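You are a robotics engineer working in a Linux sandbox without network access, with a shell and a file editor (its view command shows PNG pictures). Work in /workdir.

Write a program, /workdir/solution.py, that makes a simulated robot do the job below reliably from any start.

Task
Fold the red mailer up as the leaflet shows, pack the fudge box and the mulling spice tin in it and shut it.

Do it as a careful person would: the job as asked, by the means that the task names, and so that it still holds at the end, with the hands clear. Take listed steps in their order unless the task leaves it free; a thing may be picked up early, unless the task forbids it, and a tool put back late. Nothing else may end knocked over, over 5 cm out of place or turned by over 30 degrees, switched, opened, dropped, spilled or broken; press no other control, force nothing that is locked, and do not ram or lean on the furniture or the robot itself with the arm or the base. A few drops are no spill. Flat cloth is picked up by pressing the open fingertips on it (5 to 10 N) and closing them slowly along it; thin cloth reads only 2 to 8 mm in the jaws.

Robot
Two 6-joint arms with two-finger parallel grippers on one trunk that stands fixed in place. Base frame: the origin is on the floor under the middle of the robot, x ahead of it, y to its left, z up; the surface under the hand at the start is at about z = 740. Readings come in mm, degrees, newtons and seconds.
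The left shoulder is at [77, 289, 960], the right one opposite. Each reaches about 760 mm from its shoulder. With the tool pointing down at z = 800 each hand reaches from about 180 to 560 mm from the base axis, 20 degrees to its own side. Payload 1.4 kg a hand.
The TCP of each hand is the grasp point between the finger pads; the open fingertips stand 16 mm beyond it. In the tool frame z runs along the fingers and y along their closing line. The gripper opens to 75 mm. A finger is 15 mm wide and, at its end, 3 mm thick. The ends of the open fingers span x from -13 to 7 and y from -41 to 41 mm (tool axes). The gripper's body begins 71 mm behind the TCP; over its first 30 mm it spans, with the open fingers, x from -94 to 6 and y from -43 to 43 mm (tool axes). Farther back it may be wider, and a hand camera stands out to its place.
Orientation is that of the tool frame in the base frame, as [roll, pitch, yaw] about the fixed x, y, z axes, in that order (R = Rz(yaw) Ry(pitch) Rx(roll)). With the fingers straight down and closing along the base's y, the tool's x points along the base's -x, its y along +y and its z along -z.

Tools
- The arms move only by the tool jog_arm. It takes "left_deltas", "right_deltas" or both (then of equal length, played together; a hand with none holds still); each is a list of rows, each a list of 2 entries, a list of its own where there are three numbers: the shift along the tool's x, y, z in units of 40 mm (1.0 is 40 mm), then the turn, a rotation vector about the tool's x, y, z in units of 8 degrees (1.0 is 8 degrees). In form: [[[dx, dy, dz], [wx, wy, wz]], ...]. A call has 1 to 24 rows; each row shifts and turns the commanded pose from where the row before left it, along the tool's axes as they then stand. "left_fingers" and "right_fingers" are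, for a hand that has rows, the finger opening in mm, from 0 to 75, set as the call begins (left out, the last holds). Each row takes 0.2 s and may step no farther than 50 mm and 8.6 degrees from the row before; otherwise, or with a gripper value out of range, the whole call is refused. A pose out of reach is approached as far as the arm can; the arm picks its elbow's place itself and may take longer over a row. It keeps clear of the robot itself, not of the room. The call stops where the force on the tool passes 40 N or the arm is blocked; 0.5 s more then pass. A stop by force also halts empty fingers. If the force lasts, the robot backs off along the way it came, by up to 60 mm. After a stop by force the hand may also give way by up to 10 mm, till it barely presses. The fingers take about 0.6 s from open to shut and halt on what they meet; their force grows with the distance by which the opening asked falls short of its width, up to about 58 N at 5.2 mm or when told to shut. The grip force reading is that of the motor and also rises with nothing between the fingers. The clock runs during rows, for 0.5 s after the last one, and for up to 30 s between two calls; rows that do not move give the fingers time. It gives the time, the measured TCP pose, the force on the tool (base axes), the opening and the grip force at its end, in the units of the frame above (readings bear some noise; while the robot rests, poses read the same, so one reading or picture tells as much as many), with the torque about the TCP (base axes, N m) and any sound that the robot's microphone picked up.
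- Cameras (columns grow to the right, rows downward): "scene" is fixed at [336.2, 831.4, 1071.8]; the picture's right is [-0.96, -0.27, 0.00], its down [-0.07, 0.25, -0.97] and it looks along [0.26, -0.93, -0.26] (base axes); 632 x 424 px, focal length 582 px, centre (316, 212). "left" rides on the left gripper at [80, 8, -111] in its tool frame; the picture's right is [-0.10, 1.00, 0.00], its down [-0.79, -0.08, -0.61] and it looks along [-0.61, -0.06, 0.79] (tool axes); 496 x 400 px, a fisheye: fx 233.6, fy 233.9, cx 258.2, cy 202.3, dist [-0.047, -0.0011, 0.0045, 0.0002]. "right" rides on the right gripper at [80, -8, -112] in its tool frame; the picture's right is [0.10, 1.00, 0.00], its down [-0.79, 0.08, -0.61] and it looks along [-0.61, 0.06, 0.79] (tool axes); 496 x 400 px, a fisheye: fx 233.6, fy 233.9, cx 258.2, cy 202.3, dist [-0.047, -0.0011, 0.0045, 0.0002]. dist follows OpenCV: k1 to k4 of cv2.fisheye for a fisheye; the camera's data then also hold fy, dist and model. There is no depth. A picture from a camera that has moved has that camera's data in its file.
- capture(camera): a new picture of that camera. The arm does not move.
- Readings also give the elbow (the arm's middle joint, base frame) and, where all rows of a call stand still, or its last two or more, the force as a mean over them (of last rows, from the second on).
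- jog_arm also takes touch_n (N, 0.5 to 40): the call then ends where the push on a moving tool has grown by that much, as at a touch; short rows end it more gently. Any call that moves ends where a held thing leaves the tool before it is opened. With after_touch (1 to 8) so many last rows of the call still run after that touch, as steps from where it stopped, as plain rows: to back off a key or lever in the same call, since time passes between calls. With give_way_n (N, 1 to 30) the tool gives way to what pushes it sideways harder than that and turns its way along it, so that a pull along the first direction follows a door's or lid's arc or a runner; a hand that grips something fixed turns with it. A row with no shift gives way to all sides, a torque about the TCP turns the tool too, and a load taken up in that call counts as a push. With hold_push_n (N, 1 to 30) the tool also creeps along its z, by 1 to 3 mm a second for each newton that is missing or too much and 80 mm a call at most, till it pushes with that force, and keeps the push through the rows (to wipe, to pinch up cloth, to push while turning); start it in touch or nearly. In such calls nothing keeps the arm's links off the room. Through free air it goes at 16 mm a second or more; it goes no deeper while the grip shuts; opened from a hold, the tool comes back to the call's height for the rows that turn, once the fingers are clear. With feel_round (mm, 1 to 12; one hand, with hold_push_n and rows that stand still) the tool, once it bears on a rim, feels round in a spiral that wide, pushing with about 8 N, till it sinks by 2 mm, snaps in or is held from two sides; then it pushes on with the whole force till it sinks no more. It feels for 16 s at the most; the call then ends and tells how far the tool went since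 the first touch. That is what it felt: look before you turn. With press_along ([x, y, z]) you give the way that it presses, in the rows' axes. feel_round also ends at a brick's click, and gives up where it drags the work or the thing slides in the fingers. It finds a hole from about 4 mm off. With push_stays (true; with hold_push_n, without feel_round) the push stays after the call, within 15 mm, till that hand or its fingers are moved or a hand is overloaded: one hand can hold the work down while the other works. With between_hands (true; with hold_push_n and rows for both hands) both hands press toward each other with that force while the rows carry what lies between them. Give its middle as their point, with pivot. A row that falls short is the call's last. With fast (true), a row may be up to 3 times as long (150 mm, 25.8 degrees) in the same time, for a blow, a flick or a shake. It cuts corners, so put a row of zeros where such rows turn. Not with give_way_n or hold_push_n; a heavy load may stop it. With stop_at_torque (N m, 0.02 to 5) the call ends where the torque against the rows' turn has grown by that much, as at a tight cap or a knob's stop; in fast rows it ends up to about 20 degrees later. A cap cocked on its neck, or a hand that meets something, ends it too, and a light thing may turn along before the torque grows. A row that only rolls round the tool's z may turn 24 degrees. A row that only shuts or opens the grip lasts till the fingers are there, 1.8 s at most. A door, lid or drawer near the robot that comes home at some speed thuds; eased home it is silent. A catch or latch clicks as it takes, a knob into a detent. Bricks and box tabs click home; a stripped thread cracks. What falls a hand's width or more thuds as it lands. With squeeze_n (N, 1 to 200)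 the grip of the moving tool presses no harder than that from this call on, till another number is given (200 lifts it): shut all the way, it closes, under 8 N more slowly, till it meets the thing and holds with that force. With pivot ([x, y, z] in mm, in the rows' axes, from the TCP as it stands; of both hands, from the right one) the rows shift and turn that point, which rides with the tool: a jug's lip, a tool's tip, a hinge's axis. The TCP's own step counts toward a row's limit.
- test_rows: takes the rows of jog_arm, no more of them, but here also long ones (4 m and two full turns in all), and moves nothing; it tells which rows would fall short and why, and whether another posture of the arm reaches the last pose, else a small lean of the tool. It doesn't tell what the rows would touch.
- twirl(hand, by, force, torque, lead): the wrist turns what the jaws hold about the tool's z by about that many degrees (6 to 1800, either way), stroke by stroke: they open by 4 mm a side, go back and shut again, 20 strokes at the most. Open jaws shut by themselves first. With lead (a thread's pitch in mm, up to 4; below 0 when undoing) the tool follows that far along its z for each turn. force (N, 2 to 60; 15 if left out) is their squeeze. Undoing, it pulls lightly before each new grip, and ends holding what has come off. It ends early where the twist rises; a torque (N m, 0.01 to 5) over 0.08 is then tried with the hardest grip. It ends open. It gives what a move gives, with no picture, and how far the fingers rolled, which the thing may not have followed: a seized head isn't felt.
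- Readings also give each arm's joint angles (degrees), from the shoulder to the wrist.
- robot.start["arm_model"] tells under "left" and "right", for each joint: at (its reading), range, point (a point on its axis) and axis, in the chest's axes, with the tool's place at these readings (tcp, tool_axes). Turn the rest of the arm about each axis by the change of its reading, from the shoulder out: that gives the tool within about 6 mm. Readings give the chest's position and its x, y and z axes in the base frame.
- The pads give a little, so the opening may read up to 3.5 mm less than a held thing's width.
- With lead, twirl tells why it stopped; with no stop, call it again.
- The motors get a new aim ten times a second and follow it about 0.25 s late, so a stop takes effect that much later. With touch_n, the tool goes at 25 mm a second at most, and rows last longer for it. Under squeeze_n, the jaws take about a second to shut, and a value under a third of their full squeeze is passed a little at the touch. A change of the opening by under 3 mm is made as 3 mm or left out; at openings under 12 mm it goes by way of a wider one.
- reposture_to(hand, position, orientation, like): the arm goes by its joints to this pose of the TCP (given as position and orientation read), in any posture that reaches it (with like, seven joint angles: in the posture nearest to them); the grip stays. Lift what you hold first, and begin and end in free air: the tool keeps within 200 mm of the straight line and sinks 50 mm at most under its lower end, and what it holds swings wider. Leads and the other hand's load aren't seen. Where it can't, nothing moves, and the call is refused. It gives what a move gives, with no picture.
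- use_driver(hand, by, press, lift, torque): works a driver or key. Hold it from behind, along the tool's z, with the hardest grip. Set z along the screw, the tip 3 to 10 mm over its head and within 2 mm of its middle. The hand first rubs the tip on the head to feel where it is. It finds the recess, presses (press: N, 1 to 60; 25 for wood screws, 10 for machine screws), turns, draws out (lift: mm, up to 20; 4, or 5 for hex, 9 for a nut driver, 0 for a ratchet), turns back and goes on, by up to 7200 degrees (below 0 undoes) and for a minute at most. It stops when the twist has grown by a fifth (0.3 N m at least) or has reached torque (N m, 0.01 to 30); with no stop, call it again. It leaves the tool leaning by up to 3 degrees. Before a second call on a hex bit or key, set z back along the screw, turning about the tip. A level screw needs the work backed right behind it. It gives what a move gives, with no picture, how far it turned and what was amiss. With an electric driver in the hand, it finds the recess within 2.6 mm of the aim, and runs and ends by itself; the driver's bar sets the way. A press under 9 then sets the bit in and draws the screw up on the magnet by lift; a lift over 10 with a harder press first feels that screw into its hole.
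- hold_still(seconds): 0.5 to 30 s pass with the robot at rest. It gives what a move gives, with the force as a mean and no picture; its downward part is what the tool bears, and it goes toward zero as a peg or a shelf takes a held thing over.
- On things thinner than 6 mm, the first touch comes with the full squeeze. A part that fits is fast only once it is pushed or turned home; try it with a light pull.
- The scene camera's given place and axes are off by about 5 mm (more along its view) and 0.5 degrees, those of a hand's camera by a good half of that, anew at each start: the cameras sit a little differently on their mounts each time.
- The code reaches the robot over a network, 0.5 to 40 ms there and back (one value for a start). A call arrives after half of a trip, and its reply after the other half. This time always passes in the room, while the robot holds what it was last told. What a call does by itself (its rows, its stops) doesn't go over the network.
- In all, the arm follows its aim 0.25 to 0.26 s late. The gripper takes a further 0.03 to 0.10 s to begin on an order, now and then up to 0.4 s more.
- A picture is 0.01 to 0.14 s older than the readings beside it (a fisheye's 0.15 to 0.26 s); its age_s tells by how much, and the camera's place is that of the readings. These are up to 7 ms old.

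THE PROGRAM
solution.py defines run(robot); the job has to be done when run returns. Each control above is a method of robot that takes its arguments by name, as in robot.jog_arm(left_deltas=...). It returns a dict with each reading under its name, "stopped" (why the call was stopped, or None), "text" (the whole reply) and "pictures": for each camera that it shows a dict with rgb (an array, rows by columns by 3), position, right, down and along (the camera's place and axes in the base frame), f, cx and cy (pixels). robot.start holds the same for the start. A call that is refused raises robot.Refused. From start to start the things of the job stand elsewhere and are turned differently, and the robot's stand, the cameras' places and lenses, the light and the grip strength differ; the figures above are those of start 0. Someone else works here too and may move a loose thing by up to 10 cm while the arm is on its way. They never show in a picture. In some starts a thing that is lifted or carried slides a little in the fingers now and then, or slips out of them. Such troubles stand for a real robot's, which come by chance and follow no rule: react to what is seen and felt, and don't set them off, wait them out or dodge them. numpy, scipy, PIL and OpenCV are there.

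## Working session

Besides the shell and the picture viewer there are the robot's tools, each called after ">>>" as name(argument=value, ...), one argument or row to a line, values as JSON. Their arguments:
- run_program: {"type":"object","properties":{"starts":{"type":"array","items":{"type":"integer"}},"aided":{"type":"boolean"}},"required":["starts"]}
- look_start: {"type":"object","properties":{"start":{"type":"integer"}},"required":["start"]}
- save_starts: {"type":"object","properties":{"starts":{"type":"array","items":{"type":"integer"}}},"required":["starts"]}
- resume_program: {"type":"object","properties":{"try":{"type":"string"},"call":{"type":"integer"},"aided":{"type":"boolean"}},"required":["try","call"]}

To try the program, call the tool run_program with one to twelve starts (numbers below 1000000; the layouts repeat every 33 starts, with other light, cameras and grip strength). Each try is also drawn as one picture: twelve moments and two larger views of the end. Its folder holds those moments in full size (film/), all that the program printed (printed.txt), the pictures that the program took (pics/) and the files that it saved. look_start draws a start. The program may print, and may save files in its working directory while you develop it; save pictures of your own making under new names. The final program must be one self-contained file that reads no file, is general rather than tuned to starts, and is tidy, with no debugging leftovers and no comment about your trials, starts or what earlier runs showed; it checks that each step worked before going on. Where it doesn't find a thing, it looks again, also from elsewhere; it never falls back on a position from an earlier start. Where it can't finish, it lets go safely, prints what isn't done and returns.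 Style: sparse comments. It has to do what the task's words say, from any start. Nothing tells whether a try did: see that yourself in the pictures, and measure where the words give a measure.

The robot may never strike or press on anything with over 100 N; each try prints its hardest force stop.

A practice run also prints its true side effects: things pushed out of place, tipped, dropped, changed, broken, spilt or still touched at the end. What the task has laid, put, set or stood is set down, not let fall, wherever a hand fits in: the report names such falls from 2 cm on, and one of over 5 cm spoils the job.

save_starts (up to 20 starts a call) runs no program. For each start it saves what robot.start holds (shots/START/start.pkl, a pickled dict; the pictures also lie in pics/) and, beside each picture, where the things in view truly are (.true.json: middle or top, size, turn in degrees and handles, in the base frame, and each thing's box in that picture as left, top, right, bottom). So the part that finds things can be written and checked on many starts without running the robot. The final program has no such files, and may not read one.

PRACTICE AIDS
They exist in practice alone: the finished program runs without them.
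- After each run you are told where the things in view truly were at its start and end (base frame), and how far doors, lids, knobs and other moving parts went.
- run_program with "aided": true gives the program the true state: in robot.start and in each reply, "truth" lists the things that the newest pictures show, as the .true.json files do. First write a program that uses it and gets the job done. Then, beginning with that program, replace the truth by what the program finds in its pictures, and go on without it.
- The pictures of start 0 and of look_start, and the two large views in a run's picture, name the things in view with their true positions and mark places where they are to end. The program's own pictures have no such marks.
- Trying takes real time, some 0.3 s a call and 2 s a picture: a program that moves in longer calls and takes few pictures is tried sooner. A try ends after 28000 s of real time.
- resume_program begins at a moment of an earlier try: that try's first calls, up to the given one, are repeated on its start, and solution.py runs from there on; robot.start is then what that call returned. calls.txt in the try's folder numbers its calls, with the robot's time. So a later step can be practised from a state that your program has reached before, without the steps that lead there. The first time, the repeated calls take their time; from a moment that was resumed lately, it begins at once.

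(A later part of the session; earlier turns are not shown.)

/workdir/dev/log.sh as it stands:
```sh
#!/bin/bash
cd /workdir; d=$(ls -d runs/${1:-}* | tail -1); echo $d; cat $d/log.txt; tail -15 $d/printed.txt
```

>>> resume_program(
  try="025_start2",
  call=43,
  aided=true,
)

```text
start 2: the program ran to its end; ended at 270 s after 108 calls; force stops 0; side effects: none; picture: runs/028_start2/film.png
truly, at the start (base frame, mm): red mailer middle [394.0, 55.0, 741.0], turned -88.0 degrees; fudge box middle [485.0, 322.0, 749.0], turned 28.0 degrees; red mailer inside top [398.0, 55.0, 743.0], turned -88.0 degrees; mulling spice tin middle [320.0, -296.0, 749.0], turned -126.0 degrees; red mailer right front ear middle [312.0, -63.0, 741.0], turned to -0.0 degrees (shut 90.0, open 0.0); red mailer right inner wall middle [402.0, -139.0, 741.0], turned to 0.0 degrees (shut 90.0, open 0.0); red mailer right wall top middle [401.0, -105.0, 741.0], turned to 0.0 degrees (shut 90.0, open 0.0); red mailer right outer wall middle [399.0, -70.0, 741.0], turned to -0.0 degrees (shut 90.0, open 0.0); red mailer front wall middle [306.0, 51.0, 741.0], turned to 0.0 degrees (shut 90.0, open 0.0); red mailer right back ear middle [485.0, -56.0, 741.0], turned to 0.0 degrees (shut 90.0, open 0.0); red mailer back wall middle [482.0, 59.0, 741.0], turned to -0.0 degrees (shut 90.0, open 0.0); red mailer right lid wing middle [573.0, -43.0, 741.0], turned to 0.0 degrees (shut 90.0, open 0.0); red mailer left front ear middle [303.0, 166.0, 741.0], turned to -0.0 degrees (shut 90.0, open 0.0); red mailer left outer wall middle [389.0, 180.0, 741.0], turned to -0.0 degrees (shut 90.0, open 0.0); red mailer lid middle [568.0, 62.0, 741.0], turned to -0.0 degrees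 (shut 90.0, open 0.0); red mailer left inner wall middle [386.0, 249.0, 741.0], turned to 0.0 degrees (shut 90.0, open 0.0)
truly, at the end (base frame, mm): red mailer middle [389.0, -62.0, 742.0], turned -19.0 degrees; fudge box middle [399.0, 430.0, 749.0], turned 1.0 degrees; red mailer inside top [391.0, -58.0, 743.0], turned -19.0 degrees; mulling spice tin middle [404.0, -431.0, 749.0], turned -179.0 degrees; red mailer left back ear middle [309.0, 57.0, 749.0], turned to 1.0 degrees (shut 90.0, open 0.0); red mailer left outer wall middle [271.0, -21.0, 742.0], turned to -0.0 degrees (shut 90.0, open 0.0); red mailer left lid wing middle [346.0, 135.0, 770.0], turned to -0.1 degrees (shut 90.0, open 0.0); red mailer left wall top middle [238.0, -9.0, 742.0], turned to 0.2 degrees (shut 90.0, open 0.0); red mailer back wall middle [418.0, 21.0, 749.0], turned to 14.3 degrees (shut 90.0, open 0.0); red mailer left inner wall middle [206.0, 2.0, 742.0], turned to 0.1 degrees (shut 90.0, open 0.0); red mailer lid middle [445.0, 100.0, 770.0], turned to -0.2 degrees (shut 90.0, open 0.0); red mailer left front ear middle [254.0, -102.0, 757.0], turned to 0.1 degrees (shut 90.0, open 0.0); red mailer front wall middle [362.0, -140.0, 757.0], turned to 30.3 degrees (shut 90.0, open 0.0); red mailer tuck flap middle [471.0, 176.0, 791.0], turned to 0.2 degrees (shut 90.0, open 0.0); red mailer right back ear middle [526.0, -18.0, 749.0], turned to 0.1 degrees (shut 90.0, open 0.0); red mailer right lid wing middle [545.0, 66.0, 770.0], turned to -0.0 degrees (shut 90.0, open 0.0)
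truly, parts that move: red mailer right front ear turns from 90 (shut) to 0 (open) degrees: -0 at the start, -0 to 0.1 on the way, 0 at the end; red mailer right inner wall turns from 90 (shut) to 0 (open) degrees: 0 at the start, 0 to 0 on the way, 0 at the end; red mailer right wall top turns from 90 (shut) to 0 (open) degrees: 0 at the start, 0 to 0 on the way, -0 at the end; red mailer right outer wall turns from 90 (shut) to 0 (open) degrees: -0 at the start, -0 to 0.4 on the way, 0.1 at the end; red mailer front wall turns from 90 (shut) to 0 (open) degrees: 0 at the start, 0 to 68.4 on the way, 30.3 at the end; red mailer right back ear turns from 90 (shut) to 0 (open) degrees: 0 at the start, 0 to 0.1 on the way, 0.1 at the end; red mailer back wall turns from 90 (shut) to 0 (open) degrees: -0 at the start, -0 to 43.8 on the way, 14.3 at the end; red mailer right lid wing turns from 90 (shut) to 0 (open) degrees: 0 at the start, 0 to 0 on the way, -0 at the end
```

```bash
cd /workdir && dev/log.sh | cut -c1-200
```

```text
runs/028_start2
state [-53.4 -96.3] 87.32263154875784
[49] slid     l:[ 93.4 -58.5   3. ] e[-0.3 -0.6  0. ] f[ 3.8 -2.4 -8. ] w30.5 g0 |  | [ 65.3 -40.4   2.2] 0.0 0
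pred err [-28.1  18.3   0.    0.    0.    2.2]
state [-16.  -30.9] 85.12096748973858
[56] slid     l:[ 29.3 -18.7   3. ] e[-0.1 -0.1 -0. ] f[ 3.8 -2.4 -8. ] w30.5 g0 |  | [ 22.3 -13.1   0.6] 0.0 0
pred err [-6.5  5.2  0.   0.   0.   0.6]
state [-4.8 -8. ] 84.50298063475157
swivel right 61.45671318891023 [195. -64.   0.]
   ! 59 ['right hand out of reach, approached as far as the arm can: row 6 (row 6: the arm would meet the other arm; short by 10.0 mm and 2.0 degrees)']
[64] swivel   l:[-5.  57.3  4. ] e[-5.  12.3  0. ] f[ 0.  0. -7.] w0.0 g40 r:[183.4 161.8   2. ] e[ 1.5 -6.2  2. ] f[-3.1  1.7 -2.5] w0.0 g43 |  | [24.7 37.3 55.2] 0.0 0
pred err [ 5.9 19.2  0.   0.   0.  -5.1]
state [-21.3 -21.7] 28.13480848549375
[70] slid     l:[-13.3 -37.2   3.3] e[-4.7 -8.   0.3] f[-1.3 -4.3 -8. ] w30.0 g0 |  | [ -8.4 -21.3  -1.1] 0.0 0
pred err [ 5.1 15.6  0.   0.   0.  -1.1]
state [-4.7 -6.4] 29.23149802683338
swivel right 29.23149802683338 [ 100. -128.    0.]
[77] swivel   l:[ 1.7 54.2  3.9] e[ 1.7  9.2 -0.1] f[ 0.  0. -7.] w0.0 g44 r:[130.7 -87.    2.8] e[-37.2 -36.8   2.8] f[-1.7  3.1 -2.5] w0.0 g43 |  | [ 9.  14.8 10. ] 0.0 0
pred err [ -5.2  14.5   0.    0.    0.  -17.8]
CHECKPOINT left 028_start2 79
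[88] pinched  l:[-55.8 -92.1   2.6] e[-10.8  -5.9   1.5] f[  0.   0. -18.] w0.0 g44 |  | [0.5 1.  0.1] 1.0 0
[89] rolled   l:[-57.8 -90.3   5.9] e[-2.   1.8  2.9] f[  0.   0. -18.] w0.0 g44 |  | [0.5 1.  0.1] 1.0 0
[91] away     l:[ -61.2 -104.9   49.6] e[-0.7 -0.5  2.6] f[0. 0. 0.] w74.8 g0 |  | [0. 0. 0.] 1.0 0
[100] pinched  l:[-47.6 -50.8   3.3] e[-2.6  0.5  0.4] f[  0.   0. -18.] w70.2 g13 |  | [ 0.3 -1.2  0.1] 0.0 0
[101] rolled   l:[-48.  -53.8   6.9] e[-0.4  2.9 -2. ] f[  0.   0. -18.] w53.5 g0 | F=16 | [ 0.2 -0.4  0. ] 1.0 0
[103] away     l:[-52.1 -73.7  63.8] e[-0.6 -0.9  0.6] f[0. 0. 0.] w74.5 g0 | F=16 | [0. 0. 0.] 1.0 0
[112] pinched  l:[-46.3 -53.6   3.4] e[-1.3 -0.4  0.6] f[  0.   0. -18.] w66.2 g9 | F=16 | [ 0.  -1.7  0.2] 0.0 0
[113] rolled   l:[-45.8 -57.8   7.2] e[ 0.6 -0.9  0.2] f[  0.   0. -18.] w55.9 g12 | F=68 | [0.3 0.3 0.1] 0.0 0
[115] away     l:[-41.  -78.9  73.1] e[ 1.9 -0.8  1. ] f[0. 0. 0.] w74.8 g0 | F=31 | [0. 0. 0.] 1.0 0
[121] pinched  r:[-103.6   47.6    4.1] e[0.4 1.  1.1] f[  0.   0. -20.] w71.0 g10 | F=31 | [-0.1  1.  -0.2] 1.0 0
   ! 122 ["right hand out of reach, approached as far as the arm can: row 7 (row 7: the arm would meet the robot's body; short by 8.0 mm and 3.0 degrees)"]
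[123] rolled   r:[-101.7   50.8    5.3] e[0. 0. 0.] f[0. 0. 0.] w38.9 g0 | B=1 F=31 L=-1 | [-0.2  2.1 -0.6] 1.0 0
[126] away     r:[-101.8   74.2   57.9] e[0.3 2.5 0.4] f[0. 0. 0.] w74.8 g0 | B=1 F=31 L=-1 | [0. 0. 0.] 1.0 0
[132] pinched  r:[-102.9   48.3    3.9] e[1.1 1.1 1. ] f[  0.   0. -20.] w70.5 g9 | F=31 L=-1 | [ 0.3  1.6 -0.1] 1.0 0
   ! 133 ["right hand out of reach, approached as far as the arm can: row 6 (row 6: the arm would meet the robot's body; short by 9.0 mm and 3.0 degrees)"]
[134] rolled   r:[-101.6   55.1    5.5] e[0. 0. 0.] f[0. 0. 0.] w39.7 g0 | B=8 F=31 L=-1 | [ 0.9 -0.9 -0.2] 1.0 0
[137] away     r:[-104.    77.8   58.8] e[-0.4  1.2  0.4] f[0. 0. 0.] w74.8 g0 | B=9 F=31 L=-1 | [0. 0. 0.] 1.0 0
[146] pinched  r:[-104.    47.7    3.8] e[0.  0.8 0.9] f[  0.   0. -20.] w70.7 g8 | B=7 F=30 L=-1 | [ 0.2  1.1 -0.1] 1.0 0
   ! 147 ["right hand out of reach, approached as far as the arm can: row 5 (row 5: the arm would meet the robot's body; short by 5.0 mm and 2.0 degrees)"]
[148] rolled   r:[-102.7   53.8    5.7] e[0. 0. 0.] f[0. 0. 0.] w51.3 g0 | B=14 F=30 lbe=1 | [ 1.  -3.8 -0.4] 13.0 12
[151] away     r:[-105.7   83.2   61.8] e[-0.9  0.2  2.1] f[0. 0. 0.] w75.1 g0 | B=14 F=30 lbe=1 | [0. 0. 0.] 1.0 0
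CHECKPOINT lips 028_start2 151
```

```bash
cd /workdir; ls; wc -l src/*.py dev/*.py
```

```text
dev
pics
runs
shots
solution.py
src
start0
  429 src/a_core.py
   67 src/b_shapes.py
   56 src/c_mailer.py
  207 src/f_skills.py
   53 dev/dv.py
   11 dev/e1.py
   21 dev/e2.py
   26 dev/e3.py
   16 dev/e4.py
   22 dev/e5.py
   19 dev/e6.py
   30 dev/ex.py
   75 dev/flat.py
  126 dev/lib.py
   10 dev/mont.py
   15 dev/p1.py
   14 dev/p2.py
    9 dev/p3.py
   23 dev/p4.py
   49 dev/pl.py
    9 dev/t1.py
   27 dev/t2.py
   26 dev/t3.py
   21 dev/t4.py
   40 dev/t5.py
   14 dev/t6.py
   20 dev/t7.py
   16 dev/t8.py
   10 dev/t9.py
   18 dev/v.py
   44 dev/vis.py
 1523 total
```

```bash
cd /workdir; cat src/a_core.py
```

```text
import cv2
import numpy as np
from scipy.ndimage import map_coordinates
from scipy.optimize import least_squares
from scipy.spatial import ConvexHull
from scipy.spatial.transform import Rotation

HANDS = ('left', 'right')
SIDE = {'left': 1, 'right': -1}
OTHER = {'left': 'right', 'right': 'left'}
TABLE = 740.0
inv = np.linalg.inv
norm = np.linalg.norm


class Trouble(Exception):
    pass


# ---------------------------------------------------------------- geometry

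def unit(v):
    v = np.asarray(v, float)
    return v / norm(v)


def pose(p=(0, 0, 0), R=None):
    M = np.eye(4)
    M[:3, 3] = p
    if R is not None:
        M[:3, :3] = R
    return M


def rot(axis, deg):
    c, s = np.cos(np.radians(deg)), np.sin(np.radians(deg))
    if axis == 'x':
        return np.array([[1, 0, 0], [0, c, -s], [0, s, c]])
    if axis == 'y':
        return np.array([[c, 0, s], [0, 1, 0], [-s, 0, c]])
    return np.array([[c, -s, 0], [s, c, 0], [0, 0, 1]])


def turn(v):
    return cv2.Rodrigues(np.radians(np.asarray(v, float)))[0]


def turn_of(R):
    return np.degrees(Rotation.from_matrix(R).as_rotvec())


def nudge(v):
    return pose(v[:3], turn(v[3:6]))


def gap(A, B):
    return np.r_[A[:3, :3].T @ (B[:3, 3] - A[:3, 3]), turn_of(A[:3, :3].T @ B[:3, :3])]


def blend(A, B, t):
    return A @ nudge(gap(A, B) * t)


def apply(M, X):
    return np.asarray(X, float) @ M[:3, :3].T + M[:3, 3]


def planar(x, y, yaw):
    return pose([x, y, TABLE], rot('z', yaw))


def yaw_of(M):
    return np.degrees(np.arctan2(M[1, 0], M[0, 0]))


def wrap(a, period=360):
    return (a + period / 2) % period - period / 2


DOWN = np.diag([-1., 1., -1.])
TIP = (0, 0, 16)


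def lean(azimuth, tilt, roll=0):
    """Fingers tilted from straight down toward the azimuth."""
    return rot('z', azimuth) @ rot('y', -tilt) @ DOWN @ rot('z', roll)


def facing(camera, azimuth=0, tilt=0):
    """The camera's side toward one azimuth, then the fingers tilted toward the other."""
    return lean(azimuth, tilt, azimuth + 180 - camera)


def put(p, R, point=TIP):
    """Tool pose that has the tool's point at p."""
    return pose(np.asarray(p, float) - R @ np.asarray(point, float), R)


# ---------------------------------------------------------------- kinematics

LOW = np.array([-148, -88, 2, -88, 2, -118.])
HIGH = np.array([173, 118, 175, 88, 178, 118.])
STIFFNESS = np.array([80, 80, 80, 10, 10, 10.])
UPPER, FORE, WRIST, HAND = 264.0, 252.2, 74.0, np.array([44, 0, 166.6])


def links(h, q):
    """Points and axes of the six joints, and the TCP pose."""
    s = SIDE[h]
    R = rot('z', -s * q[0])
    a, b, c = np.radians([q[1], q[1] + q[2] - 13.76, q[1] + q[2] + q[3]])
    steps = np.array([[0, 0, 0], [20, 0, 0], [UPPER * np.sin(a), 0, UPPER * np.cos(a)],
                      [FORE * np.sin(b), 0, FORE * np.cos(b)], [WRIST * np.sin(c), 0, WRIST * np.cos(c)], [0, 0, 0]])
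    points = np.array([60, 300 * s, 960.]) + np.cumsum(steps, 0) @ R.T
    P = R @ rot('y', np.degrees(c))
    H = P @ rot('x', -s * (q[4] - 90)) @ rot('z', -s * q[5])
    axes = np.array([[0, 0, -s], R[:, 1], R[:, 1], R[:, 1], -s * P[:, 0], -s * H[:, 2]])
    return points, axes, pose(points[5] + H @ HAND, H)


def forward(h, q):
    return links(h, q)[2]


def inverse(h, P):
    """Joint angles for a TCP pose, and how far they are from their limits."""
    s = SIDE[h]
    R = P[:3, :3]
    w = P[:3, 3] - R @ HAND - [60, 300 * s, 960.]
    yaw = np.degrees(np.arctan2(w[1], w[0]))
    z = R[:, 2] @ rot('z', yaw)
    pitch = np.degrees(np.arctan2(z[0], z[2])) % 360
    side = np.degrees(np.arcsin(np.clip(-z[1], -1, 1)))
    roll = yaw_of((rot('z', yaw) @ rot('y', pitch) @ rot('x', side)).T @ R)
    out = np.hypot(w[0], w[1]) - 20 - WRIST * np.sin(np.radians(pitch))
    up = w[2] - WRIST * np.cos(np.radians(pitch))
    far = np.hypot(out, up)
    bend = np.arccos(np.clip((far ** 2 - UPPER ** 2 - FORE ** 2) / (2 * UPPER * FORE), -1, 1))
    q1 = np.degrees(np.arctan2(out, up) - np.arctan2(FORE * np.sin(bend), UPPER + FORE * np.cos(bend)))
    q2 = np.degrees(bend) + 13.76
    q = np.array([-s * yaw, q1, q2, pitch - q1 - q2, 90 - s * side, -s * roll])
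    return q, min((q - LOW).min(), (HIGH - q).min(), (UPPER + FORE - far) / 2)


def torques(h, q, force, point=TIP):
    points, axes, P = links(h, q)
    return (np.cross(apply(P, point) - points, force) * axes).sum(1) / 1000


def weight_torques(h, q):
    points, axes, P = links(h, q)
    masses = ((1.2, points[1:3].mean(0), 2), (1.0, points[2:4].mean(0), 3), (1.3, apply(P, [-44, 0, -130]), 6))
    tau = np.zeros(6)
    for m, c, n in masses:
        d = c - points[:n]
        tau[:n] += 0.00981 * m * (d[:, 0] * axes[:n, 1] - d[:, 1] * axes[:n, 0])
    return tau


# ---------------------------------------------------------------- cameras

def camera_pose(pic):
    U, _, V = np.linalg.svd(np.column_stack([pic['right'], pic['down'], pic['along']]))
    return pose(pic['position'], U @ V)


def distort(t, k):
    return 1 + t * t * (k[0] + t * t * (k[1] + t * t * (k[2] + t * t * k[3])))


def project(pic, C, X):
    Y = (np.asarray(X, float) - C[:3, 3]) @ C[:3, :3]
    if 'dist' in pic:
        r = np.hypot(Y[..., 0], Y[..., 1]) + 1e-9
        t = np.minimum(np.arctan2(r, Y[..., 2]), 1.6)
        k = t * distort(t, pic['dist']) / r
    else:
        k = 1 / np.maximum(Y[..., 2], 1e-3)
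    return np.stack([pic['cx'] + pic['f'] * k * Y[..., 0], pic['cy'] + pic.get('fy', pic['f']) * k * Y[..., 1]], -1)


def rays(pic, C, uv):
    uv = np.asarray(uv, float)
    x, y = (uv[..., 0] - pic['cx']) / pic['f'], (uv[..., 1] - pic['cy']) / pic.get('fy', pic['f'])
    d = np.hypot(x, y) + 1e-9
    t = np.arctan(d)
    if 'dist' in pic:
        for _ in range(8):
            t = d / distort(t, pic['dist'])
    return np.stack([np.sin(t) * x / d, np.sin(t) * y / d, np.cos(t)], -1) @ C[:3, :3].T


def on_plane(pic, C, uv, z):
    v = rays(pic, C, uv)
    return C[:3, 3] + v * ((z - C[2, 3]) / v[..., 2])[..., None]


def sample(img, uv):
    return map_coordinates(img, [uv[..., 1], uv[..., 0]], order=1, mode='constant', cval=0)


def fingertip_pixel(pic, guess):
    x0, y0 = int(guess[0]) - 20, int(guess[1]) - 20
    w = cv2.resize(pic['rgb'][y0:y0 + 50, x0:x0 + 40, 0].astype(np.float32), None, fx=4, fy=4,
                   interpolation=cv2.INTER_CUBIC)
    labels = cv2.connectedComponents((w < np.percentile(w[150:], 15) + 35).astype(np.uint8))[1]
    ys, xs = np.nonzero(labels == np.bincount(labels[-8:].ravel(), minlength=2)[1:].argmax() + 1)
    if not len(ys) or ys.min() < 25 or ys.min() > 150:
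        return None
    y, x = ys.min(), xs[ys <= ys.min() + 1].mean()
    column = w[:, int(x)]
    light, dark = np.median(column[y - 24:y - 10]), np.median(column[y + 4:y + 14])
    y += 6
    while y > 0 and column[y] < (light + dark) / 2:
        y -= 1
    return np.array([x0 + (x + .5) / 4 - .5, y0 + (y + 1) / 4 - .5]) if light - dark > 45 else None


# ---------------------------------------------------------------- arms

# Joint offsets, camera on its mount, shoulder mount, give of the joints under load, backlash.
CAL_MEAN = np.r_[np.zeros(12), 3, 0, 0, 0, -.9, 0, .15, .06, .02, .3, .5, .3, .08, 0, 0, .15, .08, .1]
CAL_SPREAD = np.r_[1, 1.2, 1.2, 2.5, 2.5, 2.5, .4, .4, .8, .35, .35, .35, 10, 6, 3, .4, .7, .4,
                   .02, .03, .03, .15, .2, .02, .01, .01, .01, .08, .08, .01]


class Arm:
    """Relates the motors' readings to where the hand truly is."""

    def __init__(self, h, start):
        self.h = h
        self.cal = CAL_MEAN.copy()
        self.read(start)
        self.aim = self.reading.copy()
        self.goal = self.pose()
        self.mount = inv(self.reading) @ camera_pose(start['pictures'][h])
        self.given_mount = self.mount.copy()
        self.tips = []
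        self.drag = np.array([[.27, .85, .55, .5, .5, .45]] * 2)
        self.load = np.zeros(6)
        self.push = (np.zeros(3), TIP)
        self.fingers = 75

    def read(self, reply):
        h = self.h
        self.reading = pose(reply[h + '_position'],
                            Rotation.from_euler('xyz', reply[h + '_orientation'], degrees=True).as_matrix())
        self.q = inverse(h, self.reading)[0]
        self.width, self.grip = reply[h + '_width'], reply[h + '_grip_force']
        self.force = np.array(reply.get(h + '_mean force', reply[h + '_wrist_force']), float)

    def pose(self, q=None, cal=None, load=0):
        q = self.q if q is None else q
        c = self.cal if cal is None else cal
        tau = weight_torques(self.h, q) - load
        P = forward(self.h, q + c[:6] + c[18:24] * tau + c[24:30] * np.tanh(tau / .1))
        shoulder = np.array([60, 300 * SIDE[self.h], 920.])
        return pose(shoulder + c[12:15], turn(c[15:18])) @ pose(-shoulder) @ P

    def now(self):
        return self.pose(load=self.load)

    def miss(self, point=TIP):
        return apply(self.goal, point) - apply(self.now(), point)

    def camera(self, q=None, cal=None, load=None):
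        c = self.cal if cal is None else cal
        return self.pose(q, c, self.load if load is None else load) @ self.mount @ nudge(c[6:12])

    def solve(self, P, load=0):
        Q = P
        for _ in range(3):
            q, margin = inverse(self.h, Q)
            Q = forward(self.h, q) @ inv(self.pose(q, load=load)) @ P
        return inverse(self.h, Q)

    def sight_tips(self, pic):
        """The open fingertips in the picture fix the camera's place on its mount."""
        X = np.array([[5.2, s * (self.width / 2 + 1.8), 16] for s in (-1, 1)])
        seen = [fingertip_pixel(pic, u) for u in project(pic, self.given_mount, X)]
        if self.width < 70 or any(u is None for u in seen):
            return
        fit = least_squares(lambda v: np.r_[(project(pic, pose(v) @ self.given_mount, X) - seen).ravel(), v / 8],
                            np.zeros(3))
        if fit.cost < 2:
            self.tips.append(fit.x)
            self.mount = pose(np.median(self.tips, 0)) @ self.given_mount


class Hands:
    """Moves both arms along true poses, making up for the joints' friction and softness."""

    def __init__(self, robot):
        self.robot = robot
        self.arm = {h: Arm(h, robot.start) for h in HANDS}
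        self.reply = robot.start
        self.sounds = []

    def take(self, reply):
        self.reply = reply
        for arm in self.arm.values():
            arm.read(reply)
        return reply

    def picture(self, name):
        pic = dict(self.robot.capture(camera=name)['pictures'][name])
        pic['name'] = name
        if name in HANDS:
            arm = self.arm[name]
            pic.update(q=arm.q.copy(), load=arm.load.copy(), width=arm.width)
        return pic

    def move(self, left=None, right=None, force=None, fingers=None, step=30, spin=7, wait=1, **options):
        """left, right: a pose or a list of them. force: {hand: (force or one per pose, tool point)} to exert."""
        ways = {h: list(w) if isinstance(w, list) else [w] for h, w in zip(HANDS, (left, right)) if w is not None}
        force = force or {}
        for h in force:
            ways.setdefault(h, [self.arm[h].goal])
        count = max(map(len, ways.values()))
        ways = {h: [self.arm[h].goal] + w + w[-1:] * (count - len(w)) for h, w in ways.items()}
        poses, marks = {h: [] for h in ways}, []
        for i in range(count):
            gaps = [gap(w[i], w[i + 1]) for w in ways.values()]
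            n = max(1, int(np.ceil(max(max(norm(g[:3]) / step, norm(g[3:]) / spin) for g in gaps) - 1e-6)))
            marks += [i - 1 + (j + 1) / n for j in range(n)]
            for h, w in ways.items():
                poses[h] += [blend(w[i], w[i + 1], (j + 1) / n) for j in range(n)]
        aims, heading = {}, {}
        for h in poses:
            pushes, point = force.get(h, (np.zeros(3), TIP))
            pushes = np.atleast_2d(pushes)
            pushes = np.column_stack([np.interp(marks, range(len(pushes)), f) for f in pushes.T])
            aims[h], heading[h] = self.aims_for(h, poses[h], pushes, point)
        if not self.send(aims, wait, fingers or {}, options):
            return False
        for h in poses:
            arm = self.arm[h]
            arm.goal = poses[h][-1]
            if not arm.load.any():
                lag = (inverse(h, arm.aim)[0] - arm.q) * heading[h]
                for j in np.nonzero(heading[h] * (lag < 2.5))[0]:
                    k = int(heading[h][j] > 0)
                    arm.drag[k, j] += .6 * (np.clip(lag[j], .1, 1.6) - arm.drag[k, j])
        return True

    def grip(self, h, opening, wait=4, **options):
        """Sets the fingers while the arm keeps its aim."""
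        return self.send({h: [self.arm[h].aim]}, wait, {h: opening}, options)

    def aims_for(self, h, poses, pushes, point):
        arm = self.arm[h]
        q_at, aims, heading = arm.q.copy(), [], np.zeros(6)
        for P, push in zip(poses, pushes):
            q, margin = arm.solve(P)
            load = torques(h, q, push, point)
            if load.any():
                q, margin = arm.solve(P, load)
            if margin < -3:
                raise Trouble('a pose is out of the %s arm\'s reach' % h)
            moving = np.abs(q - q_at) > .08
            heading = np.sign(q - q_at) * moving
            q_at = np.where(moving, q, q_at)
            q = q + heading * np.where(heading > 0, arm.drag[1], arm.drag[0]) + np.degrees(load / STIFFNESS)
            q = np.clip(q, LOW + .5, HIGH - .5)
            q[2] = max(q[2], 17)
            aims.append(forward(h, q))
        arm.load, arm.push = load, (push, point)
        return aims, heading

    def send(self, aims, wait, fingers, options):
        for h, opening in fingers.items():
            options[h + '_fingers'] = self.arm[h].fingers = float(np.clip(opening, 0, 75))
            aims.setdefault(h, [self.arm[h].aim] * len(next(iter(aims.values()))))
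        rows = {h: [] for h in aims}
        last = {h: self.arm[h].aim for h in aims}
        for i in range(len(next(iter(aims.values())))):
            gaps = [gap(last[h], aims[h][i]) for h in aims]
            n = int(np.ceil(max(max(norm(g[:3]) / 48, norm(g[3:]) / 8.4, 1e-6) for g in gaps)))
            for h in aims:
                rows[h] += [blend(last[h], aims[h][i], (j + 1) / n) for j in range(n)]
                last[h] = aims[h][i]
        rows = {h: r + r[-1:] * wait for h, r in rows.items()}
        for first in range(0, len(next(iter(rows.values()))), 24):
            for h in rows:
                arm, deltas = self.arm[h], []
                for P in rows[h][first:first + 24]:
                    g = gap(arm.aim, P)
                    deltas.append([(g[:3] / 40).tolist(), (g[3:] / 8).tolist()])
                    arm.aim = P
                options[h + '_deltas'] = deltas
            reply = self.take(self.robot.jog_arm(**options))
            short = [h for h in rows if h + ' hand out of reach' in reply['text']]
            for h in rows if reply['stopped'] else short:
                self.restart(h, h in short)
            if reply['stopped'] or short:
                return False
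        return True

    def restart(self, h, unsure):
        """After a call that was cut short the aim is where the arm stands."""
        arm = self.arm[h]
        arm.aim, arm.load, arm.push = arm.reading.copy(), np.zeros(6), (np.zeros(3), TIP)
        if unsure:
            try:
                self.take(self.robot.reposture_to(hand=h, position=self.reply[h + '_position'],
                                                  orientation=self.reply[h + '_orientation']))
            except self.robot.Refused:
                pass
        arm.goal = arm.now()

    def settle(self, *hands, within=1.0, point=TIP):
        """Repeats the last goal till the fingertips are there."""
        for _ in range(4):
            off = [h for h in hands if norm(self.arm[h].miss(point)) > within]
            if not off or not self.move(**{h: self.arm[h].goal for h in off}, wait=0):
                break

    def insist(self, h, along, point=TIP, within=1.0, most=14, tries=4):
        """Pushes harder or less along these directions till the fingertip is at its goal."""
        arm, along = self.arm[h], np.atleast_2d(along)
        for _ in range(tries):
            miss = along @ arm.miss(point)
            if norm(miss) < within:
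                return True
            J = np.array([torques(h, arm.q, d, point) for d in along])
            push = arm.push[0] + np.linalg.solve(1000 * (J / STIFFNESS) @ J.T, miss) @ along
            if not self.move(force={h: (push * min(1, most / norm(push)), point)}):
                return False
        return norm(along @ arm.miss(point)) < 2 * within
```

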